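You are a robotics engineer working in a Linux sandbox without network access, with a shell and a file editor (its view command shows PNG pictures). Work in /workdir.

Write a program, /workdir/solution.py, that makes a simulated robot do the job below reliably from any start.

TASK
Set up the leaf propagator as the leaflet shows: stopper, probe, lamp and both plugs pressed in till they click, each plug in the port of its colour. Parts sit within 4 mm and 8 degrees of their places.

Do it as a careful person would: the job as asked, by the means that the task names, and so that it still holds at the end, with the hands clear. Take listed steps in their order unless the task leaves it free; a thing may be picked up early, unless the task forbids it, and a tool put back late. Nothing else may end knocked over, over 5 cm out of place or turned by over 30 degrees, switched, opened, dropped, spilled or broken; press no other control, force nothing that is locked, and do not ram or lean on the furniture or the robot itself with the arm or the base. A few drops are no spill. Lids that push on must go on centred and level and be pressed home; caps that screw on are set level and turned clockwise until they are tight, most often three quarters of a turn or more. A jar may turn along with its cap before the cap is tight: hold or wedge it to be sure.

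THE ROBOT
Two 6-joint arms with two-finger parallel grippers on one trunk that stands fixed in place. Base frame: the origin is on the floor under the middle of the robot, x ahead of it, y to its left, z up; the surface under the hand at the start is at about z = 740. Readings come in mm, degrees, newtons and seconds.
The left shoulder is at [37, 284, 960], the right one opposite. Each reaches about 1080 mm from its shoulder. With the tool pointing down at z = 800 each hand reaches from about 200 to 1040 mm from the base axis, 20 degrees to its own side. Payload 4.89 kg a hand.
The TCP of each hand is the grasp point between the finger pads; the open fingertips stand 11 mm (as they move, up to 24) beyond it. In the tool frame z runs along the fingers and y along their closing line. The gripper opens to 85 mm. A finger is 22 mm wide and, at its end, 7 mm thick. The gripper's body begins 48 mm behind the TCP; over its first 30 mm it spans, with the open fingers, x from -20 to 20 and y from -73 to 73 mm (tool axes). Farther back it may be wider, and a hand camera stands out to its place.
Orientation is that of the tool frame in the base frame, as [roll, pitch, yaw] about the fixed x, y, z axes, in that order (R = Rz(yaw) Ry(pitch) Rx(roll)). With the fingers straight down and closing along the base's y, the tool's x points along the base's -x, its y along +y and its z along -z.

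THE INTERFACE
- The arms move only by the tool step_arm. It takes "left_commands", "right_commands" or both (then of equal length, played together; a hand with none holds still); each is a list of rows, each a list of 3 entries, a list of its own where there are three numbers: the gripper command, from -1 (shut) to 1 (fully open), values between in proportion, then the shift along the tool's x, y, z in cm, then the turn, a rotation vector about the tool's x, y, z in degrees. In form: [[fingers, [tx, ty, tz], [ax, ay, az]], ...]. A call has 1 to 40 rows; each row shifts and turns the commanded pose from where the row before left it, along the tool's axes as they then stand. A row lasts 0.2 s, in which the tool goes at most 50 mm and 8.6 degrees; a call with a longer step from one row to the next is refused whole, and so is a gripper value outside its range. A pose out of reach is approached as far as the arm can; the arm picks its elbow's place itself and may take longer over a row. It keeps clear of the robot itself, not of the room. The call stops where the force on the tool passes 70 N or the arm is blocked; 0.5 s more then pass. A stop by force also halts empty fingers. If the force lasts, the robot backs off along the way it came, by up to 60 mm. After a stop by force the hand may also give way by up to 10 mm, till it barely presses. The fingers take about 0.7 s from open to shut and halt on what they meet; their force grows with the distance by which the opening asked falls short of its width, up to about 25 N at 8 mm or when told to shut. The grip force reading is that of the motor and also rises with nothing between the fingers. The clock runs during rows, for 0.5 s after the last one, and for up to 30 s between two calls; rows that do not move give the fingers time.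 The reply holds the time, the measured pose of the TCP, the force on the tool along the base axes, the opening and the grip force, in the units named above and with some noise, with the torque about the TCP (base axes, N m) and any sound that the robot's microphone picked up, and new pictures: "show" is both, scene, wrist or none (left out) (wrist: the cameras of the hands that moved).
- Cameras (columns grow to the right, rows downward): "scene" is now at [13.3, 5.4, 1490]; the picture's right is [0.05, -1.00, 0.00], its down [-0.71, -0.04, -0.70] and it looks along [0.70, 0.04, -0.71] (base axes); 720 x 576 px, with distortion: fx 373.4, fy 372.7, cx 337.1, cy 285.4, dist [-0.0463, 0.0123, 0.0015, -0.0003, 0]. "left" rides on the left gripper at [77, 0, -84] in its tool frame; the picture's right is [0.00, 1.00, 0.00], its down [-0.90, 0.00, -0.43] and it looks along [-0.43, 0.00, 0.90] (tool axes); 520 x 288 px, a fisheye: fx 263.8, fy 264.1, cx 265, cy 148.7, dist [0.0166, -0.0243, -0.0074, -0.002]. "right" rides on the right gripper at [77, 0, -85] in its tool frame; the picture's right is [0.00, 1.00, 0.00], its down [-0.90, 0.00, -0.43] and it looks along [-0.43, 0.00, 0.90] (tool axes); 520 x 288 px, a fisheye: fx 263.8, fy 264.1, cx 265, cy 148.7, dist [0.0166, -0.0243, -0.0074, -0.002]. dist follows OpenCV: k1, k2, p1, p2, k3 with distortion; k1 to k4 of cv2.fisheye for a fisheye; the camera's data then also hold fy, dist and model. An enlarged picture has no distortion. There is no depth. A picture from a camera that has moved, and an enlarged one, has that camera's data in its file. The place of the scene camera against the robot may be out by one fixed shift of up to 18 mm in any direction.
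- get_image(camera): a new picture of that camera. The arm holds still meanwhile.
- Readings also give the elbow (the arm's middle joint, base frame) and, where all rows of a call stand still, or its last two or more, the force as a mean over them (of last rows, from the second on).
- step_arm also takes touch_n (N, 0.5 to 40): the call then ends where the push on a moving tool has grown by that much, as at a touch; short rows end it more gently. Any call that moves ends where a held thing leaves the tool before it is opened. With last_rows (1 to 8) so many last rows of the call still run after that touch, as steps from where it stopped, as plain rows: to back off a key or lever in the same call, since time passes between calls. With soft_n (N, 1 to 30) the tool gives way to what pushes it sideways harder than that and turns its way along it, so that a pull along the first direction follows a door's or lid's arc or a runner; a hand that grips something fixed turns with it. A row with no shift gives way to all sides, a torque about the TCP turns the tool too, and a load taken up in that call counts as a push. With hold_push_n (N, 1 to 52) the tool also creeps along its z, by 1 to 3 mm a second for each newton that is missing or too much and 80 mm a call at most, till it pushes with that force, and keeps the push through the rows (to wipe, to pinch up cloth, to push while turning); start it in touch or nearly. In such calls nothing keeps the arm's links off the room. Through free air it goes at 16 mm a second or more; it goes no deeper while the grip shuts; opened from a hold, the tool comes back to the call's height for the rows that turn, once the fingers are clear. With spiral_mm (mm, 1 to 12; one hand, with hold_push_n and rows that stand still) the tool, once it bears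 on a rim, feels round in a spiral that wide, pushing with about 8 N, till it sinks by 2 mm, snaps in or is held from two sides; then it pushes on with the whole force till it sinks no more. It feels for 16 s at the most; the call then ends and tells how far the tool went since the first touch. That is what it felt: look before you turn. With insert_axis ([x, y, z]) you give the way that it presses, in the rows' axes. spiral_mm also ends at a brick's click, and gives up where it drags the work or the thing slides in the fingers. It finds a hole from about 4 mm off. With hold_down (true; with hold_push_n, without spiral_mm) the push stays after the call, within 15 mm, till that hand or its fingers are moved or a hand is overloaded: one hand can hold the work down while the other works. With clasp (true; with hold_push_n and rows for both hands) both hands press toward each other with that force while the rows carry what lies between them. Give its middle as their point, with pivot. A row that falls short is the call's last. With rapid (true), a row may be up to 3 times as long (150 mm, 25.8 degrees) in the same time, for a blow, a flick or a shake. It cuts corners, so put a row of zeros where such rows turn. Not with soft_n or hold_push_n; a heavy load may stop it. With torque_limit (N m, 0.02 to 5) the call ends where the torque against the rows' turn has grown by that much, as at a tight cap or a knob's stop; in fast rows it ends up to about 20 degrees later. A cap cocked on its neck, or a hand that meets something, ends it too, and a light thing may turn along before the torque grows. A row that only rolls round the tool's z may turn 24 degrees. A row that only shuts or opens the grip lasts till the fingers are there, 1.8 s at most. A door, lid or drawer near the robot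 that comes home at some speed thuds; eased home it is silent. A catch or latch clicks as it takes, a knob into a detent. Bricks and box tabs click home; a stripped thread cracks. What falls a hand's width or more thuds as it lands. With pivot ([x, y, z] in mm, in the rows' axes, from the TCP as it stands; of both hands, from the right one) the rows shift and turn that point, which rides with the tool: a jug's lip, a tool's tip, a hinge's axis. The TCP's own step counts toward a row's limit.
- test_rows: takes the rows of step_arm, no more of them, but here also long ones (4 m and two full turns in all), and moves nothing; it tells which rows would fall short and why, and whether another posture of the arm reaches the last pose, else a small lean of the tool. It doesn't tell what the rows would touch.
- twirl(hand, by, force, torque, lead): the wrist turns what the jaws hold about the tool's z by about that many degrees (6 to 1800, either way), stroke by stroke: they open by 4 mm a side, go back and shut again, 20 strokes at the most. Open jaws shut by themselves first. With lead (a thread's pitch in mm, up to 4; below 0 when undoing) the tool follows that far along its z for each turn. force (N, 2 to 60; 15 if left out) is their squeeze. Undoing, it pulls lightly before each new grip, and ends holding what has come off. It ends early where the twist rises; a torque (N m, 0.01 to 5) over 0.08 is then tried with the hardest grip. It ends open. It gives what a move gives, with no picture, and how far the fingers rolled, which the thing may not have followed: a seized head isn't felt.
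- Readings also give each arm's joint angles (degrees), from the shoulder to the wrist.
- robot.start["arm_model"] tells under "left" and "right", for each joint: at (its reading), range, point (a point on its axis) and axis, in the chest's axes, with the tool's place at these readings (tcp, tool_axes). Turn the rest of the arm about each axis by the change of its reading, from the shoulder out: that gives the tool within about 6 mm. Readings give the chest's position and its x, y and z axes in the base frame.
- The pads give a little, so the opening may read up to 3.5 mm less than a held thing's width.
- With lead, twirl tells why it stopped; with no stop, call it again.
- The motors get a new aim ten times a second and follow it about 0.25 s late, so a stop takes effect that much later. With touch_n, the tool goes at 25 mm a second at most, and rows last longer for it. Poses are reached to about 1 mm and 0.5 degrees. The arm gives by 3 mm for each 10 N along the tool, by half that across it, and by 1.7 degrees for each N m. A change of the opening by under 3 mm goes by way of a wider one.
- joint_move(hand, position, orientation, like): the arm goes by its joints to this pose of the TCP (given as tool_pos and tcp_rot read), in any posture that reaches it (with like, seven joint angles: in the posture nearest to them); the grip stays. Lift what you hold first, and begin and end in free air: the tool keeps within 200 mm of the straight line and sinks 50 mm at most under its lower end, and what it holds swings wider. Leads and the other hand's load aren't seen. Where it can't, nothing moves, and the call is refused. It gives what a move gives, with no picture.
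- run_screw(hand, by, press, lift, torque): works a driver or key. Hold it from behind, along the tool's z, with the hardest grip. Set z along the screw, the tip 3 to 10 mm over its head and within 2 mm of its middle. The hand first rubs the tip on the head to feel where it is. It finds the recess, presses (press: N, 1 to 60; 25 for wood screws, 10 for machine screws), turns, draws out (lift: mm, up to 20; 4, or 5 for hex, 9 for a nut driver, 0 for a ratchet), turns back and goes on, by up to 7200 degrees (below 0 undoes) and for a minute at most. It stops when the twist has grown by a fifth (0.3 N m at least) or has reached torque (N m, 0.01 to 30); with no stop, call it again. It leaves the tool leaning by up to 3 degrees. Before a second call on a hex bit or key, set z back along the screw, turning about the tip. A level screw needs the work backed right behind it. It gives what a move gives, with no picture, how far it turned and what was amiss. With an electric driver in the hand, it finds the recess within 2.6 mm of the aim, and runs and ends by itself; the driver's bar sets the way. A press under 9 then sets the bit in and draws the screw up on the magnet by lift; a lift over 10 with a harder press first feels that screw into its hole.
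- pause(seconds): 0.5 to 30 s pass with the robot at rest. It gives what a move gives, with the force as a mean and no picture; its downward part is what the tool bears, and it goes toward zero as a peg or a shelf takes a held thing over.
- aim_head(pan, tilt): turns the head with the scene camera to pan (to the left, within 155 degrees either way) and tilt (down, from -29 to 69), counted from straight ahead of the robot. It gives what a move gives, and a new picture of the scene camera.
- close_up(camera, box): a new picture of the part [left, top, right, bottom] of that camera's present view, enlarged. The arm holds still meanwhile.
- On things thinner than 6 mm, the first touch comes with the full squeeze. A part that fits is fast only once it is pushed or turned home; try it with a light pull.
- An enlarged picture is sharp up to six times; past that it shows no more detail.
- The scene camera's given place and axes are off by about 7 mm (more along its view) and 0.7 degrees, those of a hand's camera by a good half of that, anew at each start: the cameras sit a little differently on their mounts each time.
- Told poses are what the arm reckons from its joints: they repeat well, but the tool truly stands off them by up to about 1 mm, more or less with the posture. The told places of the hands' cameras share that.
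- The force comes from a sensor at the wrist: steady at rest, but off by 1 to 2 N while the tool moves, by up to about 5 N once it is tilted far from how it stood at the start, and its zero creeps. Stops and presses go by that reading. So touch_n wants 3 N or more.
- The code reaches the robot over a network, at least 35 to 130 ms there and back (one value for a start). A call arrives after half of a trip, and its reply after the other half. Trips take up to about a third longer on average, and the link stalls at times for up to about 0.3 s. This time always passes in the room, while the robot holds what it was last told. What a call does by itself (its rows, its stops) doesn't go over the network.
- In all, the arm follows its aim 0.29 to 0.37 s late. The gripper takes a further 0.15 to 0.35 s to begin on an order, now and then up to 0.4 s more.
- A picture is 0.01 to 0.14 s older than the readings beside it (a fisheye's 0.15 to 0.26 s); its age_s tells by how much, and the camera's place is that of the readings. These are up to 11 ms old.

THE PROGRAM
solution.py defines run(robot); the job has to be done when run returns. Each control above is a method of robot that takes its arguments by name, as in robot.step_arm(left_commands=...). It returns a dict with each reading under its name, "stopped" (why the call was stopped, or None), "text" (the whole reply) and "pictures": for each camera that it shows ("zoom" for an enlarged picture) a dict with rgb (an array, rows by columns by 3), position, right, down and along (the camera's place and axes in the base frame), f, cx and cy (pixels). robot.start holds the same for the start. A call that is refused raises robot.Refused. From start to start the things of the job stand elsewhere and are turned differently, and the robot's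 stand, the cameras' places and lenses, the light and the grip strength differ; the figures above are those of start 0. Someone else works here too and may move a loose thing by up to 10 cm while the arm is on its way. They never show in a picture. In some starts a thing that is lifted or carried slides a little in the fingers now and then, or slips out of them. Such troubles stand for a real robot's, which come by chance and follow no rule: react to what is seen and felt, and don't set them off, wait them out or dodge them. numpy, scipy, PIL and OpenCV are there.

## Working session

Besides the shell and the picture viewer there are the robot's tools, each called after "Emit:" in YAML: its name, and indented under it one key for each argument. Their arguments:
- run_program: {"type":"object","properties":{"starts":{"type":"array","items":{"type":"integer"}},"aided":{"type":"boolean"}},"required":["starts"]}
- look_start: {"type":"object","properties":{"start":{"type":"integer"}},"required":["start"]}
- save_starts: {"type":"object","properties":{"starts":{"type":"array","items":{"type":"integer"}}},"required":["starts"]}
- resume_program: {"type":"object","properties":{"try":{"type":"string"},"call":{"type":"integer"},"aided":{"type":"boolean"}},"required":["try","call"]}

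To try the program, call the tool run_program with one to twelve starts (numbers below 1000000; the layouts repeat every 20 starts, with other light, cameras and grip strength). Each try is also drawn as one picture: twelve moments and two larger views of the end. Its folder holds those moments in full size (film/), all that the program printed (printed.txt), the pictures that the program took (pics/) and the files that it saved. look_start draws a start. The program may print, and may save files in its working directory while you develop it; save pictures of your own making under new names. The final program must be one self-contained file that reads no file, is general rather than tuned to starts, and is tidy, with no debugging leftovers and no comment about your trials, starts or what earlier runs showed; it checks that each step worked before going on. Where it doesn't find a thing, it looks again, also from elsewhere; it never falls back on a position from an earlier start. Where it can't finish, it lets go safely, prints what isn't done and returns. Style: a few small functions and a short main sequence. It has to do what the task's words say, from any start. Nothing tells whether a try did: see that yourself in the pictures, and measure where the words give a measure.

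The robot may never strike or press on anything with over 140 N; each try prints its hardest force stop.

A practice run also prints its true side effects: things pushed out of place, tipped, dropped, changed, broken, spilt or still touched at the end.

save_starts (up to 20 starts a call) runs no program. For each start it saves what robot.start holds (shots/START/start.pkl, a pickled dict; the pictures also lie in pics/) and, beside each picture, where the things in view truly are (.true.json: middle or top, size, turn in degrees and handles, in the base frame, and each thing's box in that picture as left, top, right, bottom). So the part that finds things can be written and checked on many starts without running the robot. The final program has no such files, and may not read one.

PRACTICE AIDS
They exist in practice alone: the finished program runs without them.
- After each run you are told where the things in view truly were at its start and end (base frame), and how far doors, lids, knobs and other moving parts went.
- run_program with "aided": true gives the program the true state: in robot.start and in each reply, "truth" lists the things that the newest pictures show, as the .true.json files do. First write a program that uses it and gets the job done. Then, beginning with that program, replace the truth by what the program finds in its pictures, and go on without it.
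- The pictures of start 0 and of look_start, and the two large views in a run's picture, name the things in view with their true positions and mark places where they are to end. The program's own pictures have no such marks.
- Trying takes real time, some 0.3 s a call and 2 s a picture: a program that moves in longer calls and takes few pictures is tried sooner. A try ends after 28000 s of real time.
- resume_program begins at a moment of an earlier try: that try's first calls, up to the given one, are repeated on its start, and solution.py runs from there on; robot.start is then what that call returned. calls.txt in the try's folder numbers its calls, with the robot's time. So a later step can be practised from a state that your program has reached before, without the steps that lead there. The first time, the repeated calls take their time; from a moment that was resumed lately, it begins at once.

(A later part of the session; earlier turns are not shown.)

```bash
cd /workdir/dev; ls -la; wc -l *.py; cat build.sh resume.sh log.sh
```

```text
total 192
drwxr-xr-x 3 agent agent  4096 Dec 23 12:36 .
drwxr-xr-x 8 agent agent  4096 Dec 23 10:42 ..
-rw-r--r-- 1 agent agent  3901 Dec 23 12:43 a_geom.py
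-rw-r--r-- 1 agent agent 13848 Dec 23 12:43 b_see.py
-rwxr-xr-x 1 agent agent   200 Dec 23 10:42 build.sh
-rw-r--r-- 1 agent agent  8922 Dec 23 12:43 c_arm.py
-rw-r--r-- 1 agent agent 11011 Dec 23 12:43 d_parts.py
-rw-r--r-- 1 agent agent  5032 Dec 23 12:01 debug.py
-rw-r--r-- 1 agent agent  1944 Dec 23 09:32 e1.py
-rw-r--r-- 1 agent agent  1746 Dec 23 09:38 e2.py
-rw-r--r-- 1 agent agent  2090 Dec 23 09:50 e3.py
-rw-r--r-- 1 agent agent 12842 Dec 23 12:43 e_bench.py
-rw-r--r-- 1 agent agent  7454 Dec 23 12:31 f_job.py
-rw-r--r-- 1 agent agent  3601 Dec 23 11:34 lib.py
-rwxr-xr-x 1 agent agent   430 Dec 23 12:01 log.sh
-rw-r--r-- 1 agent agent  3523 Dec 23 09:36 m1.py
-rw-r--r-- 1 agent agent  4078 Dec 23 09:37 m2.py
-rw-r--r-- 1 agent agent  1344 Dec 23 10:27 m3.py
-rw-r--r-- 1 agent agent   876 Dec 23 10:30 m4.py
drwxr-xr-x 3 agent agent  4096 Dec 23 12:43 old
-rw-r--r-- 1 agent agent   923 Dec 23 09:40 pics.py
-rw-r--r-- 1 agent agent   380 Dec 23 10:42 rep.py
-rwxr-xr-x 1 agent agent  1098 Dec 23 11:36 resume.sh
-rw-r--r-- 1 agent agent   799 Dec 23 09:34 sheet.py
-rw-r--r-- 1 agent agent  1517 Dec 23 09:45 t1.py
-rw-r--r-- 1 agent agent  1949 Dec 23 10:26 t2.py
-rw-r--r-- 1 agent agent   898 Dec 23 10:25 t3.py
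-rw-r--r-- 1 agent agent  1555 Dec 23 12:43 t4.py
-rw-r--r-- 1 agent agent   927 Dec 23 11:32 t5.py
-rw-r--r-- 1 agent agent   535 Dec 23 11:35 t6.py
-rw-r--r-- 1 agent agent  1007 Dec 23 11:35 t7.py
-rw-r--r-- 1 agent agent   705 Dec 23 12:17 t8.py
-rw-r--r-- 1 agent agent   562 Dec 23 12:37 t9.py
-rw-r--r-- 1 agent agent   360 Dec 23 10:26 v1.py
-rw-r--r-- 1 agent agent  1968 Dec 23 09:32 x0.py
  132 a_geom.py
  237 b_see.py
  182 c_arm.py
  194 d_parts.py
   74 debug.py
   36 e1.py
   28 e2.py
   30 e3.py
  217 e_bench.py
  164 f_job.py
   56 lib.py
   48 m1.py
   55 m2.py
   21 m3.py
   16 m4.py
   17 pics.py
   10 rep.py
   12 sheet.py
   23 t1.py
   36 t2.py
   17 t3.py
   29 t4.py
   11 t5.py
    9 t6.py
   20 t7.py
   13 t8.py
    9 t9.py
    6 v1.py
   41 x0.py
 1743 total
#!/bin/bash
cd /workdir/dev
if [ "$1" = final ]; then cat [a-z]_*.py > ../solution.py; else cat [a-z]_*.py debug.py $1 > ../solution.py; fi
python -m py_compile ../solution.py && wc -l ../solution.py
#!/bin/bash
# resume.sh RUN N : builds a solution that goes on from the state dump at call N of that run
cd /workdir/dev
f=$(ls ../runs/$1*/s$(printf %03d $2)_*.pkl | head -1)
python - $f <<'P' > /tmp/hook.py
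import sys,base64
print("import base64 as _b\n_R=_p.loads(_b.b64decode(%r))"%base64.b64encode(open(sys.argv[1],'rb').read()))
print('''
def _restore(self):
    for t,T in zip(self.things,_R['poses']): t.pose=T
    for a,m in zip(self.arms,_R['mounts']): a.mount=m
    self.link.correction=_R['corr']; self.done[:]=[self.things[k] for k in _R['done']]; self.clicked[:]=[self.things[k] for k in _R['clicked']]; _S['n']=_R['n']
Bench.survey=_restore
get_ready=lambda bench:bench.survey()
_inst2=install
def install(bench,part,holder,seat):
    if part not in bench.done: _inst2(bench,part,holder,seat)
_run2=run
def run(robot):
    st=_R['start']; st['pictures']={c:{**p,'rgb':np.zeros(p['rgb'],'u1')} for c,p in st['pictures'].items()}
    robot.start={**st,**_R['state'],'pictures':st['pictures']}; _run2(robot)
''')
P
cat /tmp/hook.py $3 > /tmp/hook2.py; ./build.sh /tmp/hook2.py; echo $f
#!/bin/bash
# log.sh RUN [from] [to] [width]
sed 's/[a-z]* joints allow a turn[^]]*\]//; s/the commanded pose now lies on.*got//; s/the force on the tool changed by as much as was asked;/TOUCH/' /workdir/runs/$1*/printed.txt | awk -v a=${2:-0} -v b=${3:-99999} '{ if (match($0,/^\[[0-9]+/)) n=substr($0,2,RLENGTH-1)+0; if (n>=a && n<=b) print }' | grep -Ev '^\[[0-9]+ [0-9]+s\] (left|right) [0-9]+  \[.*\| *$' | cut -c1-${4:-230}
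```

```bash
cd /workdir/dev; cat a_geom.py b_see.py
```

```text
"""Sets up the leaf propagator: grid, cells, dome, stopper, probe, lamp and plugs, in the leaflet's order.

Lengths are in mm and angles in degrees. A pose is a 4 x 4 matrix in the robot's base frame.
"""
from contextlib import suppress
from copy import copy
from dataclasses import dataclass
from functools import cached_property
from itertools import chain, product

import cv2
import numpy as np
from scipy.ndimage import gaussian_filter1d
from scipy.spatial import ConvexHull
from scipy.spatial.transform import Rotation

TABLE = 740.0
UP = np.array([0.0, 0.0, 1.0])
DOWN = np.diag([-1.0, 1.0, -1.0, 1.0])
RANDOM = np.random.default_rng(1)


class Trouble(Exception):
    """A step did not go as it should."""


# ---------------------------------------------------------------- geometry

def pose(position, rotation=np.eye(3)):
    result = np.eye(4)
    result[:3, :3], result[:3, 3] = rotation, position
    return result


def shift(x=0.0, y=0.0, z=0.0):
    return pose([x, y, z])


def turn(axis, angle):
    return pose(0, Rotation.from_euler(axis, angle, degrees=True).as_matrix())


def nudge(six):
    """The pose made of a shift and a rotation vector."""
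    return pose(six[:3], cv2.Rodrigues(np.radians(six[3:]))[0])


def inv(T):
    return np.linalg.inv(T)


def apply(T, points):
    return np.asarray(points, float) @ T[:3, :3].T + T[:3, 3]


def unit(v):
    return v / (np.linalg.norm(v, axis=-1, keepdims=True) + 1e-12)


def gap(A, B):
    return np.linalg.norm(A[:3, 3] - B[:3, 3])


def angle(a, b):
    return np.degrees(np.arccos(np.clip(unit(a) @ unit(b), -1, 1)))


def heading(v):
    return np.degrees(np.arctan2(v[1], v[0]))


def rect(w, h, z, x=0.0, y=0.0):
    return np.array([[x + a * w / 2, y + b * h / 2, z] for a, b in product((-1, 1), repeat=2)])


def disc(diameter, z, x=0.0, y=0.0):
    a = np.linspace(0, 2 * np.pi, 48, endpoint=False)
    return np.c_[x + diameter / 2 * np.cos(a), y + diameter / 2 * np.sin(a), np.full(48, z)]


def solid(*faces):
    return np.vstack(faces)


def is_solid(points):
    return np.linalg.matrix_rank(points - points[0], 0.01) == 3


def surface(points, count):
    """Points spread evenly over a convex solid, each with its outward normal times its share of the area."""
    hull = ConvexHull(points)
    a, b, c = points[hull.simplices].transpose(1, 0, 2)
    areas = np.cumsum(np.linalg.norm(np.cross(b - a, c - a), axis=1) / 2)
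    k = np.searchsorted(areas, (np.arange(count) + 0.5) / count * areas[-1])
    u, v = (np.arange(count)[:, None] * [0.7549, 0.5698] % 1).T[..., None]
    return a[k] + np.sqrt(u) * ((b - a)[k] + v * (c - b)[k]), hull.equations[k, :3] * areas[-1] / count


def box(xs, ys, zs):
    """A box as the pose of its middle and its half sizes."""
    low, high = np.sort([xs, ys, zs]).T
    return pose((low + high) / 2), (high - low) / 2


def corners(boxes):
    return np.vstack([apply(middle, half * np.array(list(product((-1, 1), repeat=3)))) for middle, half in boxes])


def placed(T, boxes):
    return [(T @ middle, half) for middle, half in boxes]


def distance(points, boxes):
    """How far each point is from the nearest box; below zero inside one."""
    nearest = np.full(len(points), np.inf)
    for middle, half in boxes:
        out = np.abs((points - middle[:3, 3]) @ middle[:3, :3]) - half
        nearest = np.minimum(nearest, np.linalg.norm(np.maximum(out, 0), axis=1) + np.minimum(out.max(1), 0))
    return nearest


def hidden(eye, points, boxes):
    """Which points a box hides from the eye."""
    result = np.zeros(len(points), bool)
    for middle, half in boxes:
        start, ends = apply(inv(middle), eye), apply(inv(middle), points)
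        cuts = (np.array([[-half], [half]]) - start) / (ends - start + 1e-9)
        enter, leave = cuts.min(0).max(1), cuts.max(0).min(1)
        result |= (enter < leave) & (enter < 0.985) & (leave > 0)
    return result


# ---------------------------------------------------------------- pictures

def ramp(value, low, high):
    return np.clip((value - low) / (high - low), 0, 1)


class View:
    """An enlarged picture of a ball in the room, the pose of its camera and the boxes that block its sight."""

    def __init__(self, picture, camera, centre, radius, covers=(), cast=None):
        self.rgb = picture["rgb"].astype(np.float32)
        self.f, self.middle = picture["f"], np.array([picture["cx"], picture["cy"]])
        self.pose, self.centre, self.radius, self.covers = camera, np.asarray(centre, float), radius, list(covers)
        r, g, b = np.log(cv2.GaussianBlur(self.rgb, (0, 0), 0.7) + 10).transpose(2, 0, 1)
        self.warm, self.green, self.light = r - b, g - (r + b) / 2, (r + g + b) / 3
        plain = (np.abs(self.warm) < 0.4) & (self.green < 0.3)
        self.table = plain & (self.green >= np.percentile(self.green[plain], 80)) if plain.any() else ~plain
        self.cast = cast or (np.clip(np.median(self.warm[self.table]), -0.2, 0.2), np.clip(np.median(self.green[self.table]), 0.04, 0.2))

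    def behind(self, boxes):
        """The same view with more boxes in its way."""
        view = copy(self)
        view.colours, view.covers = self.colours, self.covers + boxes
        return view

    def on_level(self, uv, z):
        """Where the rays of pixels meet the height z."""
        rays = np.c_[(np.atleast_2d(uv) - self.middle) / self.f, np.ones(len(np.atleast_2d(uv)))] @ self.pose[:3, :3].T
        return self.pose[:3, 3] + rays * (z - self.pose[2, 3]) / np.minimum(rays[:, 2:], -1e-3)

    def pixels(self, T, points):
        """The pixels of points whose frame has the pose T in the camera's frame."""
        q = apply(T, points)
        return q[..., :2] / np.maximum(q[..., 2:], 1) * self.f + self.middle

    def project(self, points):
        return self.pixels(inv(self.pose), points)

    def inside(self, uv, border=2):
        return ((uv > border) & (uv < np.array(self.rgb.shape[1::-1]) - 1 - border)).all(-1)

    @cached_property
    def colours(self):
        """How much each pixel has of each colour, judged against the green of the table."""
        warm, green, light = self.warm - self.cast[0], self.green - self.cast[1], self.light - np.median(self.light[self.table])
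        cool = ramp(np.abs(warm), 0.45, 0.3)
        grey = ramp(green, -0.05, -0.1) * cool
        return {"grey": grey, "white": grey * ramp(light, 0.1, 0.4), "black": grey * ramp(light, 0.3, 0.0),
                "table": ramp(green, -0.1, -0.05) * ramp(green, 0.25, 0.12) * cool,
                "pot": ramp(green, 0.06, 0.2) * cool,
                "dark": -light / 0.7, "bright": light / 0.5 + 0.2,
                "wood": ramp(warm, 0.3, 0.45) * ramp(green, 0.12, 0.02) * ramp(green, -0.35, -0.25),
                "yellow": ramp(warm, 0.4, 0.6) * ramp(green + light / 10, -0.05, 0.03),
                "red": ramp(warm, 0.2, 0.4) * ramp(green, -0.22, -0.35), "blue": ramp(warm, -0.25, -0.55)}


def sample(image, uv):
    return cv2.remap(image, uv.astype(np.float32), None, cv2.INTER_LINEAR)


def search(view, marks, z, period, count=1):
    """The best scores and level poses for a pattern of coloured patches (colour, x, y, w, h, weight)."""
    centre, span = view.on_level(view.project(view.centre), z)[0], view.radius
    reach = max(np.hypot(abs(x) + w / 2, abs(y) + h / 2) for _, x, y, w, h, _ in marks)
    step = max(reach / 50, span / 200, 0.8)
    n, pad = int(span * 1.2 / step), int(reach / step) + 1
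    axis = np.arange(-n - pad, n + pad + 1) * step
    plane = np.stack([*np.meshgrid(axis, axis), np.zeros((len(axis),) * 2)], -1).astype(np.float32)
    outside = np.hypot(*np.meshgrid(axis[pad:-pad], axis[pad:-pad])) > span * 1.2
    found = []
    for yaw in np.arange(*period, np.clip(np.degrees(2.5 * step / reach), 3, 10)):
        T = shift(*centre[:2], z) @ turn("z", yaw)
        uv = view.pixels(inv(view.pose) @ T, plane)
        layers = {c: sample(view.colours[c], uv).clip(0, 1) for c in {mark[0] for mark in marks}}
        score = np.where(outside, -99.0, 0.0)
        for colour, x, y, w, h, weight in marks:
            mean = cv2.blur(layers[colour], (int(w / step) // 2 * 2 + 1, int(h / step) // 2 * 2 + 1))
            i, j = pad + round(y / step), pad + round(x / step)
            mean = mean[i:i + 2 * n + 1, j:j + 2 * n + 1]
            score += abs(weight) * np.log(0.02 + (mean if weight > 0 else 1 - mean))
        for _ in range(count):
            i, j = np.unravel_index(score.argmax(), score.shape)
            found.append((score[i, j], T @ shift((j - n) * step, (i - n) * step)))
            cv2.circle(score, (int(j), int(i)), pad, -99.0, -1)
    best, full = [], sum(abs(mark[5]) for mark in marks)
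    for score, T in sorted(found, key=lambda item: -item[0]):
        if len(best) < count and all(gap(T, other) > reach * 0.8 for _, other in best):
            best.append((np.exp(score / full), T))
    return best


def blobs(mask, thickness, most):
    """The middles of the largest patches of a mask that are thick enough and have no more than the given area."""
    kernel = cv2.getStructuringElement(cv2.MORPH_ELLIPSE, (int(thickness / 2) * 2 + 1,) * 2)
    _, _, stats, middles = cv2.connectedComponentsWithStats(cv2.morphologyEx(mask.astype(np.uint8), cv2.MORPH_OPEN, kernel))
    areas = stats[1:, cv2.CC_STAT_AREA]
    return [middles[k + 1] for k in np.argsort(-areas) if most / 20 < areas[k] < most][:3]


def hunt(view, part, floor, known):
    """Poses in which the part, resting on the floor in any attitude, covers a patch of its colour that no known shape explains."""
    scale = view.f / apply(inv(view.pose), view.centre)[2]
    gains = {colour: 2 * view.colours[colour] - 1 for colour, _, _ in part.coat}
    for points, colour in known:
        if colour in gains and apply(inv(view.pose), points)[:, 2].min() > 20:
            rim = cv2.convexHull(view.project(points).astype(np.int32))
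            cv2.polylines(cv2.fillConvexPoly(gains[colour], rim, 0.0), [rim], True, 0.0, int(4 * scale) + 1)
    colour, coated, normals = part.coat[0]
    middle, eye = coated.mean(0), view.pose[:3, 3]
    feet, area = part.feet, np.linalg.norm(normals, axis=1).sum() / 4

    def judge(turns, places):
        R = turns.as_matrix()
        points = (feet - middle) @ R.transpose(0, 2, 1) + places[:, None]
        heights = floor(points)
        in_hole = (R[:, 2, 2, None] > 0.95) & (feet[:, 2] < 0) & (heights > TABLE + 20)
        places[:, 2] += np.where(in_hole, -np.inf, heights - points[..., 2]).max(1)
        score = 0
        for colour, points, normals in part.coat:
            rays = (points - middle) @ R.transpose(0, 2, 1) + (places - eye)[:, None]
            facing = np.maximum(-np.einsum("ijk,ijk->ij", normals @ R.transpose(0, 2, 1), rays), 0) / (rays ** 2).sum(2) ** 1.5
            score += (facing * sample(gains[colour], view.project(rays + eye))).sum(1) * (view.f / scale) ** 2 / area
        return score

    found = []
    for pixel in blobs(gains[colour] > 0, 6 * scale, 5 * area * scale ** 2):
        spots = np.vstack([view.on_level(pixel, TABLE + z) for z in range(2, 190, 3)])
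        spots = spots[(np.abs(spots[:, 2] - floor(spots) - part.size * 0.7) < part.size * 0.7) & ~hidden(eye, spots, view.covers)]
        if not len(spots):
            continue
        places, rests = RANDOM.choice(spots, 1200), RANDOM.choice([T[:3, :3] for T in part.rests], 1200)
        turns = Rotation.from_rotvec(RANDOM.uniform(0, 2 * np.pi, (1200, 1)) * UP) * Rotation.from_matrix(rests)
        best = np.argsort(-judge(turns, places))[:40]
        turns, places = turns[best], places[best]
        for spread in np.geomspace(1, 0.1, 16):
            steps = RANDOM.normal(0, spread, (40, 10, 6)) * (RANDOM.random((40, 10, 6)) < 0.5) * (np.arange(10) > 0)[:, None]
            parents = np.repeat(np.arange(40), 10)
            turns = Rotation.from_rotvec(steps.reshape(-1, 6)[:, 3:] * 0.25) * turns[parents]
            places = places[parents] + steps.reshape(-1, 6)[:, :3] * (2 + part.size / 10)
            scores = judge(turns, places)
            best = (scores - places[:, 2] * 0.3 / part.size).reshape(40, 10).argmax(1) + np.arange(40) * 10
            turns, places, scores = turns[best], places[best], scores[best]
        distinct = []
        for k in np.argsort(-scores):
            T = pose(places[k], turns[k].as_matrix()) @ pose(-middle)
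            if scores[k] > 0.1 and all(angle(T[:3, 2], other[:3, 2]) > 25 or gap(T, other) > part.size / 2 for other in distinct):
                distinct.append(T)
        found += distinct[:5]
    return found


def outline(view, T, shapes):
    """Points on the visible outlines of convex shapes, their outward normals in the picture and their colours."""
    hulls = []
    for points, _ in shapes:
        order = cv2.convexHull(view.pixels(T, points).astype(np.float32), returnPoints=False)[:, 0]
        hulls.append((points[order], view.pixels(T, points[order]), is_solid(points)))
    points, normals, colours = [], [], []
    for (rim, uv, thick), (_, colour) in zip(hulls, shapes):
        sides, spans = np.roll(uv, -1, 0) - uv, np.roll(rim, -1, 0) - rim
        ends = np.r_[0, np.cumsum(np.linalg.norm(sides, axis=1))]
        count = int(np.clip(ends[-1] / 6, 16, 100))
        k, part = np.divmod(np.interp((np.arange(count) + 0.5) / count * ends[-1], ends, np.arange(len(ends))), 1)
        k = k.astype(int)
        at = rim[k] + spans[k] * part[:, None]
        pixels = view.pixels(T, at)
        keep = view.inside(pixels) & ~hidden(view.pose[:3, 3], apply(view.pose @ T, at), view.covers) & (thick or inv(T)[2, 3] > rim[0, 2])
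        for _, other, other_thick in hulls:
            if thick and other_thick and other is not uv:
                edge = unit(np.roll(other, -1, 0) - other)[:, ::-1] * [1, -1]
                keep &= ((pixels[:, None] - other) * edge).sum(2).max(1) > 1
        points.append(at[keep])
        normals.append((unit(sides)[:, ::-1] * [1, -1])[k[keep]])
        colours += [colour] * keep.sum()
    return np.vstack(points), np.vstack(normals), np.array(colours)


def edges(view, T, shapes, reach):
    """Outline points, their normals, the edge pixel that matches each, whether there is one, and pixels per mm."""
    points, normals, colours = outline(view, T, shapes)
    if not len(points):
        return points, normals, normals, np.zeros(0, bool), 1.0
    uv, scale = view.pixels(T, points), view.f / apply(T, points)[:, 2].mean()
    reach = max(reach * scale, 2.0)
    steps = np.arange(-reach - 3, reach + 3.01, 0.5)
    lines = uv[:, None] + steps[:, None] * normals[:, None]
    across = normals[:, None, ::-1] * [1, -1]
    profile = sum(sample(view.rgb, lines + k * across) for k in (-1, 0, 1)) / 3
    slope = 2 * np.linalg.norm(gaussian_filter1d(profile, 1.5, axis=1, order=1), axis=2)
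    gate = np.ones_like(slope)
    for colour in set(colours) - {"any"}:
        share = sample(view.colours[colour.lstrip("-")], lines[colours == colour])
        drop = np.roll(share, 5, 1) - np.roll(share, -5, 1)
        gate[colours == colour] = ramp(-drop if colour[0] == "-" else drop, 0.1, 0.4)
    peak = (slope >= np.roll(slope, 1, 1)) & (slope > np.roll(slope, -1, 1)) & (np.abs(steps) <= reach)
    worth = peak * gate * np.sqrt(slope) * (slope > 3) * np.exp(-0.7 * (steps / reach) ** 2) * view.inside(lines, 1)
    rows, k = np.arange(len(uv)), np.clip(worth.argmax(1), 1, len(steps) - 2)
    before, top, after = slope[rows, k - 1], slope[rows, k], slope[rows, k + 1]
    offset = steps[k] + 0.25 * np.clip((after - before) / np.maximum(2 * top - before - after, 1e-6), -1, 1)
    return points, normals, uv + offset[:, None] * normals, worth[rows, k] > 0.5, scale


def align(sights, sigma, reach):
    """Fits unknowns x, with spreads sigma, so that outlines lie on edges.

    A sight is (view, shapes, place), where place(x) is the pose of the shapes in the camera's frame.
    Returns x and, for each sight, the share of its outline that then lies on an edge.
    """
    sigma, x = np.r_[sigma, 0.3], np.zeros(len(sigma) + 1)  # the last unknown is how much all outlines swell
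    for width in np.geomspace(reach, 0.6, 3 + int(np.log2(reach + 1))):
        matches = [edges(view, place(x[:-1]), shapes, width) for view, shapes, place in sights]

        def misses(x):
            return [((view.pixels(place(x[:-1]), points) - uv) * normals).sum(1) + x[-1] * scale
                    for (view, _, place), (points, normals, uv, _, scale) in zip(sights, matches)]

        base = np.concatenate(misses(x))
        slopes = np.array([np.concatenate(misses(x + 0.01 * e)) - base for e in np.eye(len(x))]).T / 0.01
        loose = np.concatenate([np.full(len(ok), max(width * scale / 3, 0.5)) for *_, ok, scale in matches])
        trust = np.concatenate([ok * min(1, 25 / (len(ok) + 1)) / (0.3 + 0.15 * scale) ** 2 for *_, ok, scale in matches])
        step = np.zeros(len(x))
        for _ in range(8):
            weight = trust / (1 + ((base + slopes @ step) / loose) ** 2) ** 2
            step = -np.linalg.solve(slopes.T * weight @ slopes + np.diag(sigma ** -2), slopes.T * weight @ base + x / sigma ** 2)
        x = x + step
    x[-1] = np.clip(x[-1], -0.3, 0.3)
    return x[:-1], [(ok & (np.abs(miss) < 0.8 + 0.2 * scale)).sum() / max(len(ok), 20)
                    for miss, (*_, ok, scale) in zip(misses(x), matches)]


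def fit(view, shapes, T, sigma, reach, pivot=np.eye(4)):
    """The pose near T at which the shapes fit the view, and how well. Sigma holds for the pivot, a pose in T's frame."""
    near, back = inv(view.pose) @ T @ pivot, inv(pivot)
    x, shares = align([(view, shapes, lambda x: near @ nudge(x) @ back)], sigma, reach)
    return T @ pivot @ nudge(x) @ back, shares[0]
```

```bash
cd /workdir/dev; cat c_arm.py d_parts.py
```

```text
# ---------------------------------------------------------------- the robot

UPPER_ARM, FOREARM, WRIST, TOOL, SIDEWAYS = 425.0, 392.0, 100.0, 242.0, 134.0
OPEN = 85.0
MOUNT = shift(77.0, 0.0, -84.5) @ turn("y", -25.5) @ turn("z", 90)
STILL = [[0, 0, 0], [0, 0, 0]]
OPEN_PADS = [(np.array([[a * x, s * y, z] for a in (-1, 1) for y in (42.55, 49.55) for x, z in ((8, 10.2), (10.75, 7.4), (10.75, -27))]),
              "any") for s in (-1, 1)]


def tip(width):
    """How far the fingertips stand beyond the TCP at this opening."""
    return np.interp(width, [0, 15, 30, 45, 60, 85], [24.3, 24.4, 23.7, 21.8, 18.9, 11.0])


def fingers(width):
    end, half = tip(width), width / 2
    return [box((-x, x), (s * half, s * (half + y)), (end - far, end - near))
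            for s in (-1, 1) for x, y, near, far in ((8, 7, 0, 4), (11, 7, 3, 38), (8, 14, 20, 38), (19, 28, 38, 62))]


def gripper(width):
    """The gripper and its camera as boxes in the tool frame."""
    return fingers(width) + [box((-20, 20), (-60 - width / 6, 60 + width / 6), (-85, -42)),
                             box((-38, 38), (-42, 42), (-142, -70)), box((62, 104), (-17, 17), (-118, -80))]


def skin(boxes):
    """Points spread over the faces of boxes."""
    clouds = []
    for middle, half in boxes:
        grid = np.array(list(product(*(np.linspace(-1, 1, min(int(h / 8), 4) + 2) for h in half))))
        clouds.append(apply(middle, grid[np.abs(grid).max(1) > 0.999] * half))
    return np.vstack(clouds)


class Link:
    """The robot, its latest readings and its head camera."""

    def __init__(self, robot):
        self.robot, self.state = robot, robot.start
        self.correction, self.sounds = np.eye(4), []

    def call(self, name, **arguments):
        try:
            self.state = {**self.state, **getattr(self.robot, name)(**arguments)}
        except self.robot.Refused as refusal:
            raise Trouble(f"{name} was refused: {refusal}") from refusal
        self.sounds += [line for line in self.state["text"].splitlines() if line.startswith("heard")]
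        return self.state

    def zoom(self, camera, centre, half):
        size = np.array(self.robot.start["pictures"][camera]["rgb"].shape[1::-1])
        half = np.minimum(half, size / 2)
        centre = np.clip(centre, half, size - half)
        return self.call("close_up", camera=camera, box=np.r_[centre - half, centre + half].round(1).tolist())["pictures"]["zoom"]

    def overview(self, balls):
        """Enlarged pictures of balls in the room, taken by the head's camera."""
        lens, views = self.call("aim_head", pan=0, tilt=48)["pictures"]["scene"], []
        camera = self.correction @ pose(lens["position"], np.array([lens[k] for k in ("right", "down", "along")]).T)
        for centre, radius in balls:
            q = apply(inv(camera), centre)
            picture = self.zoom("scene", q[:2] / q[2] * lens["f"] + [lens["cx"], lens["cy"]], lens["f"] * radius / q[2] * np.array([1, 0.8]))
            views.append(View(picture, camera, centre, radius))
        return views


class Arm:
    def __init__(self, link, side):
        self.link, self.side, self.sign = link, side, 1 if side == "left" else -1
        start = link.robot.start
        self.shoulder = np.add(start["chest position"], start["arm_model"][side]["point"][0])
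        self.rest = shift(560, self.sign * 360, TABLE + 450) @ DOWN
        self.opening, self.mount, self.cast = OPEN, MOUNT, None
        self.load = self.held = None

    def reading(self, name):
        return np.array(self.link.state[f"{self.side}_{name}"], float)

    @property
    def pose(self):
        return pose(self.reading("tool_pos"), Rotation.from_euler("xyz", self.reading("tcp_rot"), degrees=True).as_matrix())

    @property
    def width(self):
        return float(self.reading("grip_width"))

    @property
    def holding(self):
        return self.load is not None and self.width > 7

    def sees(self, point):
        q = apply(inv(self.pose @ self.mount), point)
        return q[2] < 320 and angle(q, UP) < 24

    def wrist(self, position, pointing):
        """The wrist's middle, the normal of the arm's plane and the axis of the last joint but one."""
        middle = position - TOOL * pointing
        out = middle - self.shoulder
        yaw = np.arctan2(out[1], out[0]) + self.sign * np.arcsin(min(1, SIDEWAYS / np.hypot(*out[:2])))
        normal = np.array([-np.sin(yaw), np.cos(yaw), 0])
        return middle, normal, unit(np.cross(pointing, normal))

    def roll(self, T):
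        axis = self.wrist(T[:3, 3], T[:3, 2])[2]
        return np.degrees(np.arctan2(axis @ T[:3, 1], -axis @ T[:3, 0]))

    def joints(self, T):
        """The places of the arm's joints from the elbow to the flange, or None if the pose is out of reach."""
        middle, normal, axis = self.wrist(T[:3, 3], T[:3, 2])
        inner = middle - WRIST * axis
        outer = inner + self.sign * (SIDEWAYS - 7) * normal
        root = self.shoulder - self.sign * 7 * normal
        length, along = np.linalg.norm(outer - root), unit(outer - root)
        if not 175 < length < UPPER_ARM + FOREARM - 10 or middle[0] < 280 or abs(self.roll(T)) > 170 or abs(normal @ T[:3, 2]) > 0.9:
            return None
        foot = (UPPER_ARM ** 2 - FOREARM ** 2 + length ** 2) / (2 * length)
        elbow = root + foot * along + np.sqrt(UPPER_ARM ** 2 - foot ** 2) * np.cross(along, normal)
        return np.array([elbow, outer, inner, middle, middle + 100 * T[:3, 2]])

    def crowding(self, poses, cloud, obstacles):
        """How close the arm and the points on its tool come to obstacles; infinite if they touch or are out of reach."""
        joints = [self.joints(T) for T in poses]
        if any(places is None for places in joints):
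            return np.inf
        spine = np.vstack([np.linspace(places[:-1], places[1:], 5).reshape(-1, 3) for places in joints])
        room = np.r_[distance(spine, obstacles) - 72, distance(np.vstack([apply(T, cloud) for T in poses]), obstacles)]
        return np.exp(-room / 6).sum() if room.min() > 0 else np.inf

    def path(self, A, B, stride=45.0):
        """Poses on the straight way from A to B, with the wrist rolling within its range."""
        rolls = self.roll(A), self.roll(B)
        swing = max(abs(rolls[1] - rolls[0]) + angle(A[:3, 2], B[:3, 2]),
                    np.degrees(Rotation.from_matrix(A[:3, :3].T @ B[:3, :3]).magnitude()))
        count, poses = int(max(gap(A, B) / stride, swing / min(7.0, stride / 4))) + 1, []
        for t in np.arange(1, count) / count:
            position, pointing = A[:3, 3] * (1 - t) + B[:3, 3] * t, unit(A[:3, 2] * (1 - t) + B[:3, 2] * t)
            x = -self.wrist(position, pointing)[2]
            poses.append(pose(position, np.c_[x, np.cross(pointing, x), pointing]) @ turn("z", rolls[0] * (1 - t) + rolls[1] * t))
        return poses + [B]

    def step(self, rows, **options):
        command = float(np.clip(self.opening / OPEN * 2 - 1, -1, 1))
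        return self.link.call("step_arm", **{f"{self.side}_commands": [[command, *row] for row in rows]}, **options)

    def go(self, *goals, stride=45.0, **options):
        """Moves straight from goal to goal; returns why it was stopped, if it was."""
        poses, rows = [self.pose], []
        for goal in goals:
            poses += self.path(poses[-1], goal, stride)
        for A, B in zip(poses, poses[1:]):
            move = inv(A) @ B
            twist = Rotation.from_matrix(move[:3, :3]).as_rotvec(degrees=True)
            pieces = int(np.linalg.norm(twist) / 8.5) + 1
            rows += [[(move[:3, 3] / 10 / pieces).tolist(), (twist / pieces).tolist()]] * pieces
            rows += [STILL] * any(B is goal for goal in goals)
        for first in range(0, len(rows), 40):
            if self.step(rows[first:first + 40], **options)["stopped"]:
                break
        return self.link.state["stopped"]

    def reach(self, *goals, **options):
        """Moves straight from goal to goal and insists on getting to the last."""
        stopped = self.go(*goals, **options)
        if stopped or gap(self.pose, goals[-1]) > 8:
            raise Trouble(f"the {self.side} hand fell short: {stopped}")

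    def grip(self, opening):
        self.opening = opening
        self.step([STILL])

    def look(self, centre, radius):
        """An enlarged picture of a ball in the room, taken by the hand's camera."""
        self.link.call("pause", seconds=0.5)
        camera, lens = self.pose @ self.mount, self.link.robot.start["pictures"][self.side]
        q = apply(inv(camera), centre)
        pixel = np.array([lens["cx"], lens["cy"]]) + lens["f"] * np.radians(angle(q, UP)) * unit(q[:2])
        picture = self.link.zoom(self.side, pixel, lens["f"] * max(np.arctan(radius / np.linalg.norm(q)), 0.15))
        return View(picture, camera, centre, radius, placed(self.pose, fingers(self.width)), self.cast)


# ---------------------------------------------------------------- the parts

SIDES = ((1, 0), (0, 1), (-1, 0), (0, -1))
WELL, SOCKET, BLUE_PORT, YELLOW_PORT = (-35.25, -13.55), (-35.25, 76.6), (78.1, -43.6), (78.1, 31.6)
FLOOR, LEDGE, DECK, VENT = 12.0, 22.0, 30.0, 71.0
HOLES = [(31 * a, 31 * b) for a, b in product((-1, 1), repeat=2)]
UPRIGHT, LYING = np.eye(4), turn("y", -90)


def around(colour, out, along, across, weight, skew=0):
    """Four like patches about the middle of a pattern."""
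    return [(colour, a * out - b * skew, b * out + a * skew, *((across, along) if a else (along, across)), weight) for a, b in SIDES]


def block(w, h, low, high, x=0.0, y=0.0):
    return box((x - w / 2, x + w / 2), (y - h / 2, y + h / 2), (low, high))


def from_above(tips, spins, leans):
    """Poses of the fingertips that come down on each of the tip poses, turned and leaning in each way."""
    return [T @ turn("z", spin) @ shift(z=11 * np.sin(np.radians(abs(lean))) / 2) @ DOWN @ turn("y", lean)
            for T, spin, lean in product(tips, spins, leans)]


@dataclass(eq=False)
class Part:
    """A thing on the bench. Its frame is upright, with the origin on the face that it rests on when it is in place."""
    name: str
    boxes: list
    marks: list = ()                # its pattern of colours, as seen from above
    level: float = 0.0              # the height of that pattern over the bench
    period: tuple = (0, 360)        # the turns under which it looks different
    shapes: tuple = ()              # its outlines, each with the colour inside it
    paint: tuple = ()               # its coloured solids
    rests: tuple = (UPRIGHT,)       # the attitudes in which it may lie
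    tips: list = ()                 # where the fingertips may take it
    depth: float = 0.0              # how far it sinks into its place
    clicks: bool = False
    tied: object = None             # the part at the other end of its lead
    pose: np.ndarray = None

    @cached_property
    def size(self):
        return np.linalg.norm(np.ptp(corners(self.boxes), axis=0)) / 2

    @cached_property
    def coat(self):
        """For each of its colours, points on its surface and their normals."""
        pieces = [(colour, *surface(points, 300 // len(self.paint))) for points, colour in self.paint]
        return [(colour, *(np.vstack([piece[k] for piece in pieces if piece[0] == colour]) for k in (1, 2)))
                for colour in dict.fromkeys(colour for _, colour in self.paint)]

    @cached_property
    def feet(self):
        """Points with which it may touch what it rests on."""
        solids = [points for points, _ in self.shapes if is_solid(points)] if self.rests[1:] else [corners([b]) for b in self.boxes]
        return np.vstack([np.vstack([points[::len(points) // 50 + 1], surface(points, 120 // len(solids))[0]]) for points in solids])

    @property
    def middle(self):
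        points = corners(self.boxes)
        return apply(self.pose, (points.min(0) + points.max(0)) / 2)

    def standing(self, view, count=1):
        """Scores and poses that the part may have if it stands on the bench."""
        found = search(view, self.marks, TABLE + self.level, self.period, count) if self.marks else []
        return [(score, T @ shift(z=-self.level)) for score, T in found]

    def settle(self, view, T):
        """The pose near T that fits the view, and how well it does."""
        tilt = 1.5 if T[2, 2] > 0.998 else 6
        pivot = pose(corners(self.boxes).mean(0), T[:3, :3].T)
        return fit(view, self.shapes, T, [6, 6, 1, tilt, tilt, 8], 4 + self.size / 25, pivot)

    def orient(self, view):
        """Settles what the outlines leave open about the pose."""

    def holds(self):
        """Poses of the fingertips on the part, each with the part's width there."""
        return self.tips

    def spins(self):
        """The turns that make no difference in its place."""
        return range(0, 360, self.period[1])


class Peg(Part):
    """A round handle with a pin. If it stands, its lead leaves it along its x; if it lies, x is up."""

    def __init__(self, name, colour, width, length, pin, lead=None):
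        thick, depth = max(d for d, _ in pin), max(z for _, z in pin)
        handle = solid(disc(width - 2, 0), disc(width, 1.2), disc(width, length - 1.4), disc(width - 2.6, length))
        super().__init__(name, [block(width * 0.85, width * 0.85, 0, length), block(thick, thick, -depth, 0)], depth=depth, clicks=True,
                         shapes=((handle, colour), (solid(*(disc(d, -z) for d, z in pin)), "any")), paint=((handle, colour),),
                         rests=(UPRIGHT, LYING, LYING, turn("y", 180)))
        self.colour, self.width, self.length, self.lead = colour, width, length, lead

    def orient(self, view):
        turns = [self.pose @ turn("z", spin) for spin in range(0, 360, 3)]
        if abs(self.pose[2, 2]) < 0.8:
            self.pose = max(turns, key=lambda T: T[2, 0])
        elif self.lead:
            line = np.linspace([self.width, 0, self.lead], [self.width + 14, 0, self.lead - 2], 8)
            self.pose = turns[sample(view.colours[self.colour], view.project(np.array([apply(T, line) for T in turns]))).sum(1).argmax()]

    def holds(self):
        spins = (-30, -15, 0, 15, 30, 150, 165, 180, 195, 210) if self.lead else range(0, 360, 20)
        if self.pose[2, 2] > 0.8:
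            tips = from_above([shift(z=max(5, self.length - 20))], spins, (0, -20, 20, -35, 35))
        elif self.pose[2, 2] < -0.8:
            tips = from_above([shift(z=self.length - 4) @ turn("x", 180)], spins, (-45, 45))
        else:
            sink, edge = self.width / 2 - 1.5, self.lead + 3 if self.lead else 2
            tips = [slanted(sink, edge, lean) for lean in (25, 35, 45, 55)]
            tips += from_above([shift(1.5 - sink, 0, self.length - 7) @ turn("y", 90)], (0, 180), (0, -20, 20, -40, 40, -55, 55))
        return [(T, self.width) for T in tips]

    def spins(self):
        return range(0, 360, 20)


def slanted(drop, edge, lean):
    """Fingertips that lean back over a lying peg: they sink by drop below its axis and end at edge on it."""
    sine, cosine = np.sin(np.radians(lean)), np.cos(np.radians(lean))
    corner = pose([-drop, 0, edge + drop * cosine / sine], np.array([[0, 0, -1], [0, -1, 0], [-1, 0, 0]]))
    return corner @ turn("y", lean) @ shift(8.5)


def wide(width, tips):
    return [(T, width) for T in tips]


def base_part():
    x, y = WELL
    return Part("base", [block(226, 183, 0, FLOOR), box((-113, x - 60), (-91.5, 91.5), (0, DECK)), box((x + 60, 113), (-91.5, 91.5), (0, DECK)),
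                         box((-113, 113), (-91.5, y - 60), (0, DECK)), box((-113, 113), (y + 60, 91.5), (0, DECK))],
                [("white", 0, 0, 220, 176, 1), ("blue", *BLUE_PORT, 14, 14, 0.5), ("yellow", *YELLOW_PORT, 14, 14, 0.5),
                 ("white", 0, 100, 220, 12, -0.3), ("white", 122, 0, 12, 176, -0.3), ("white", -122, 0, 12, 176, -0.3)], DECK,
                shapes=((rect(226, 183, DECK), "bright"), (rect(135, 135, DECK, *WELL), "any"), (rect(16.8, 10.5, DECK, *SOCKET), "any"),
                        (disc(21.6, DECK, *BLUE_PORT), "blue"), (disc(21.6, DECK, *YELLOW_PORT), "yellow")))


def grid_part():
    bars = [placed(turn("z", spin), [block(116, thick, 0, 20, 0, y)])[0] for spin in (0, 90) for y, thick in ((-54.25, 7.5), (0, 23), (54.25, 7.5))]
    return Part("grid", bars,
                around("grey", 30, 16, 50, 1) + around("black", 54, 112, 6, 0.5) + around("black", 70, 112, 12, -0.7)
                + around("black", 31, 34, 34, -0.3, 31), 20, (0, 90),
                shapes=((rect(116, 116, 20), "any"), *((rect(39, 39, 20, *hole), "any") for hole in HOLES)),
                paint=tuple((corners([bar]), "black") for bar in bars), depth=DECK - FLOOR,
                tips=wide(23, from_above([turn("z", spin) @ shift(31, 0, 5) for spin in range(0, 360, 90)], (0, 180), (0, -15, 15, -30, 30))))


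def cell_part():
    pot = (solid(rect(40, 40, 40), rect(32, 32, 0)), "pot")
    tips = from_above([shift(z=25)], range(0, 360, 90), (0, -20, 20)) + from_above([shift(z=22)], range(0, 360, 90), (-40, 40, -55, 55, -90, 90, -135, 135))
    cell = Part("cell", [block(40, 40, 20, 44), block(35, 35, 0, 20), block(30, 30, 44, 49)],
                [("table", 0, 0, 34, 34, -3), ("pot", 0, 0, 64, 64, 2), ("pot", 0, 0, 24, 24, -2)]
                + around("dark", 14, 7, 7, 1) + around("bright", 9, 8, 8, 1, 9), 42, (0, 90),
                shapes=(pot, (rect(37.3, 37.3, 40), "dark")), paint=(pot,), rests=(UPRIGHT, turn("y", -84.3), turn("y", -84.3), turn("y", 180)),
                tips=wide(40, tips), depth=20)
    normals = cell.coat[0][2]
    normals[unit(normals)[:, 2] > 0.9] = 0
    return cell


def dome_part():
    rings = tuple((solid(disc(21, VENT, x), disc(21, 62, x)), colour) for x, colour in ((-40, "red"), (40, "blue")))
    return Part("dome", [block(132, 132, 0, 62), block(31, 12, 62, 80), block(18, 18, 62, VENT, -40), block(18, 18, 62, VENT, 40)],
                [("red", -40, 0, 20, 20, 1), ("blue", 40, 0, 20, 20, 1), ("white", 0, 0, 28, 10, 0.3)], 70,
                shapes=((rect(131.6, 131.6, 62), "any"), *rings, (disc(9.7, VENT, -40), "any"), (disc(9.7, VENT, 40), "any")), paint=rings,
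                tips=wide(12, from_above([shift(z=65)], (0, 180), (0, -20, 20))), depth=40)


def lamp_part():
    post, head, tenon = block(21.4, 14, 0, 149.7), block(32.8, 116, 136.6, 149.6, 0, -66.3), block(16, 10, -20, 0)
    shapes = tuple((corners([piece]), "yellow") for piece in (post, head, tenon))
    tips = wide(21.4, from_above([shift(0, 3, 122)], (90, 270), (0, -20, 20)) + from_above([shift(0, 0, 90)], (90, 270), (-45, 45, -90, 90)))
    tips += wide(14, from_above([shift(z=z) for z in (60, 90)], (0, 180), (-45, 45, -60, 60, -90, 90)))
    return Part("lamp", [post, head, tenon], shapes=shapes, paint=shapes[:2], tips=tips, depth=20, clicks=True,
                rests=(UPRIGHT, turn("y", -87), turn("y", 87), turn("x", -90), turn("x", 180)))


def furniture():
    """The parts block, the leaflet and the wall along the bench's right edge."""
    wood = [("wood", x, y, 64, 36, 1) for x in (-102, -34, 34, 102) for y in (-20, 20)]
    wood += [("wood", 0, s * 62, 270, 16, -2) for s in (-1, 1)] + [("wood", s * 155, 0, 16, 76, -2) for s in (-1, 1)]
    paper = [("grey", 0, 14, 410, 22, 1), ("grey", 0, -10, 410, 16, -1), ("table", -228, 30, 24, 60, 0.3),
             ("grey", -195, 14, 24, 22, 0.3), ("grey", 0, 100, 380, 100, 0.5)]
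    wall, edge = [box((-1500, 1500), (5, 300), (-100, 1000))], [("table", 0, -16, 300, 28, 1), ("table", 0, 16, 300, 28, -1), ("grey", 0, 16, 300, 28, 1)]
    return [Part("parts block", [block(275, 80, 0, 32)], wood, 16, (-180, 0), shapes=((corners([block(275, 80, 0, 32)]), "wood"),)),
            Part("leaflet", placed(turn("x", -27), [box((-215, 215), (0, 40), (0, 300))]), paper, 0, (-130, -50)),
            Part("wall", wall, edge, 0, (174, 187))]
```

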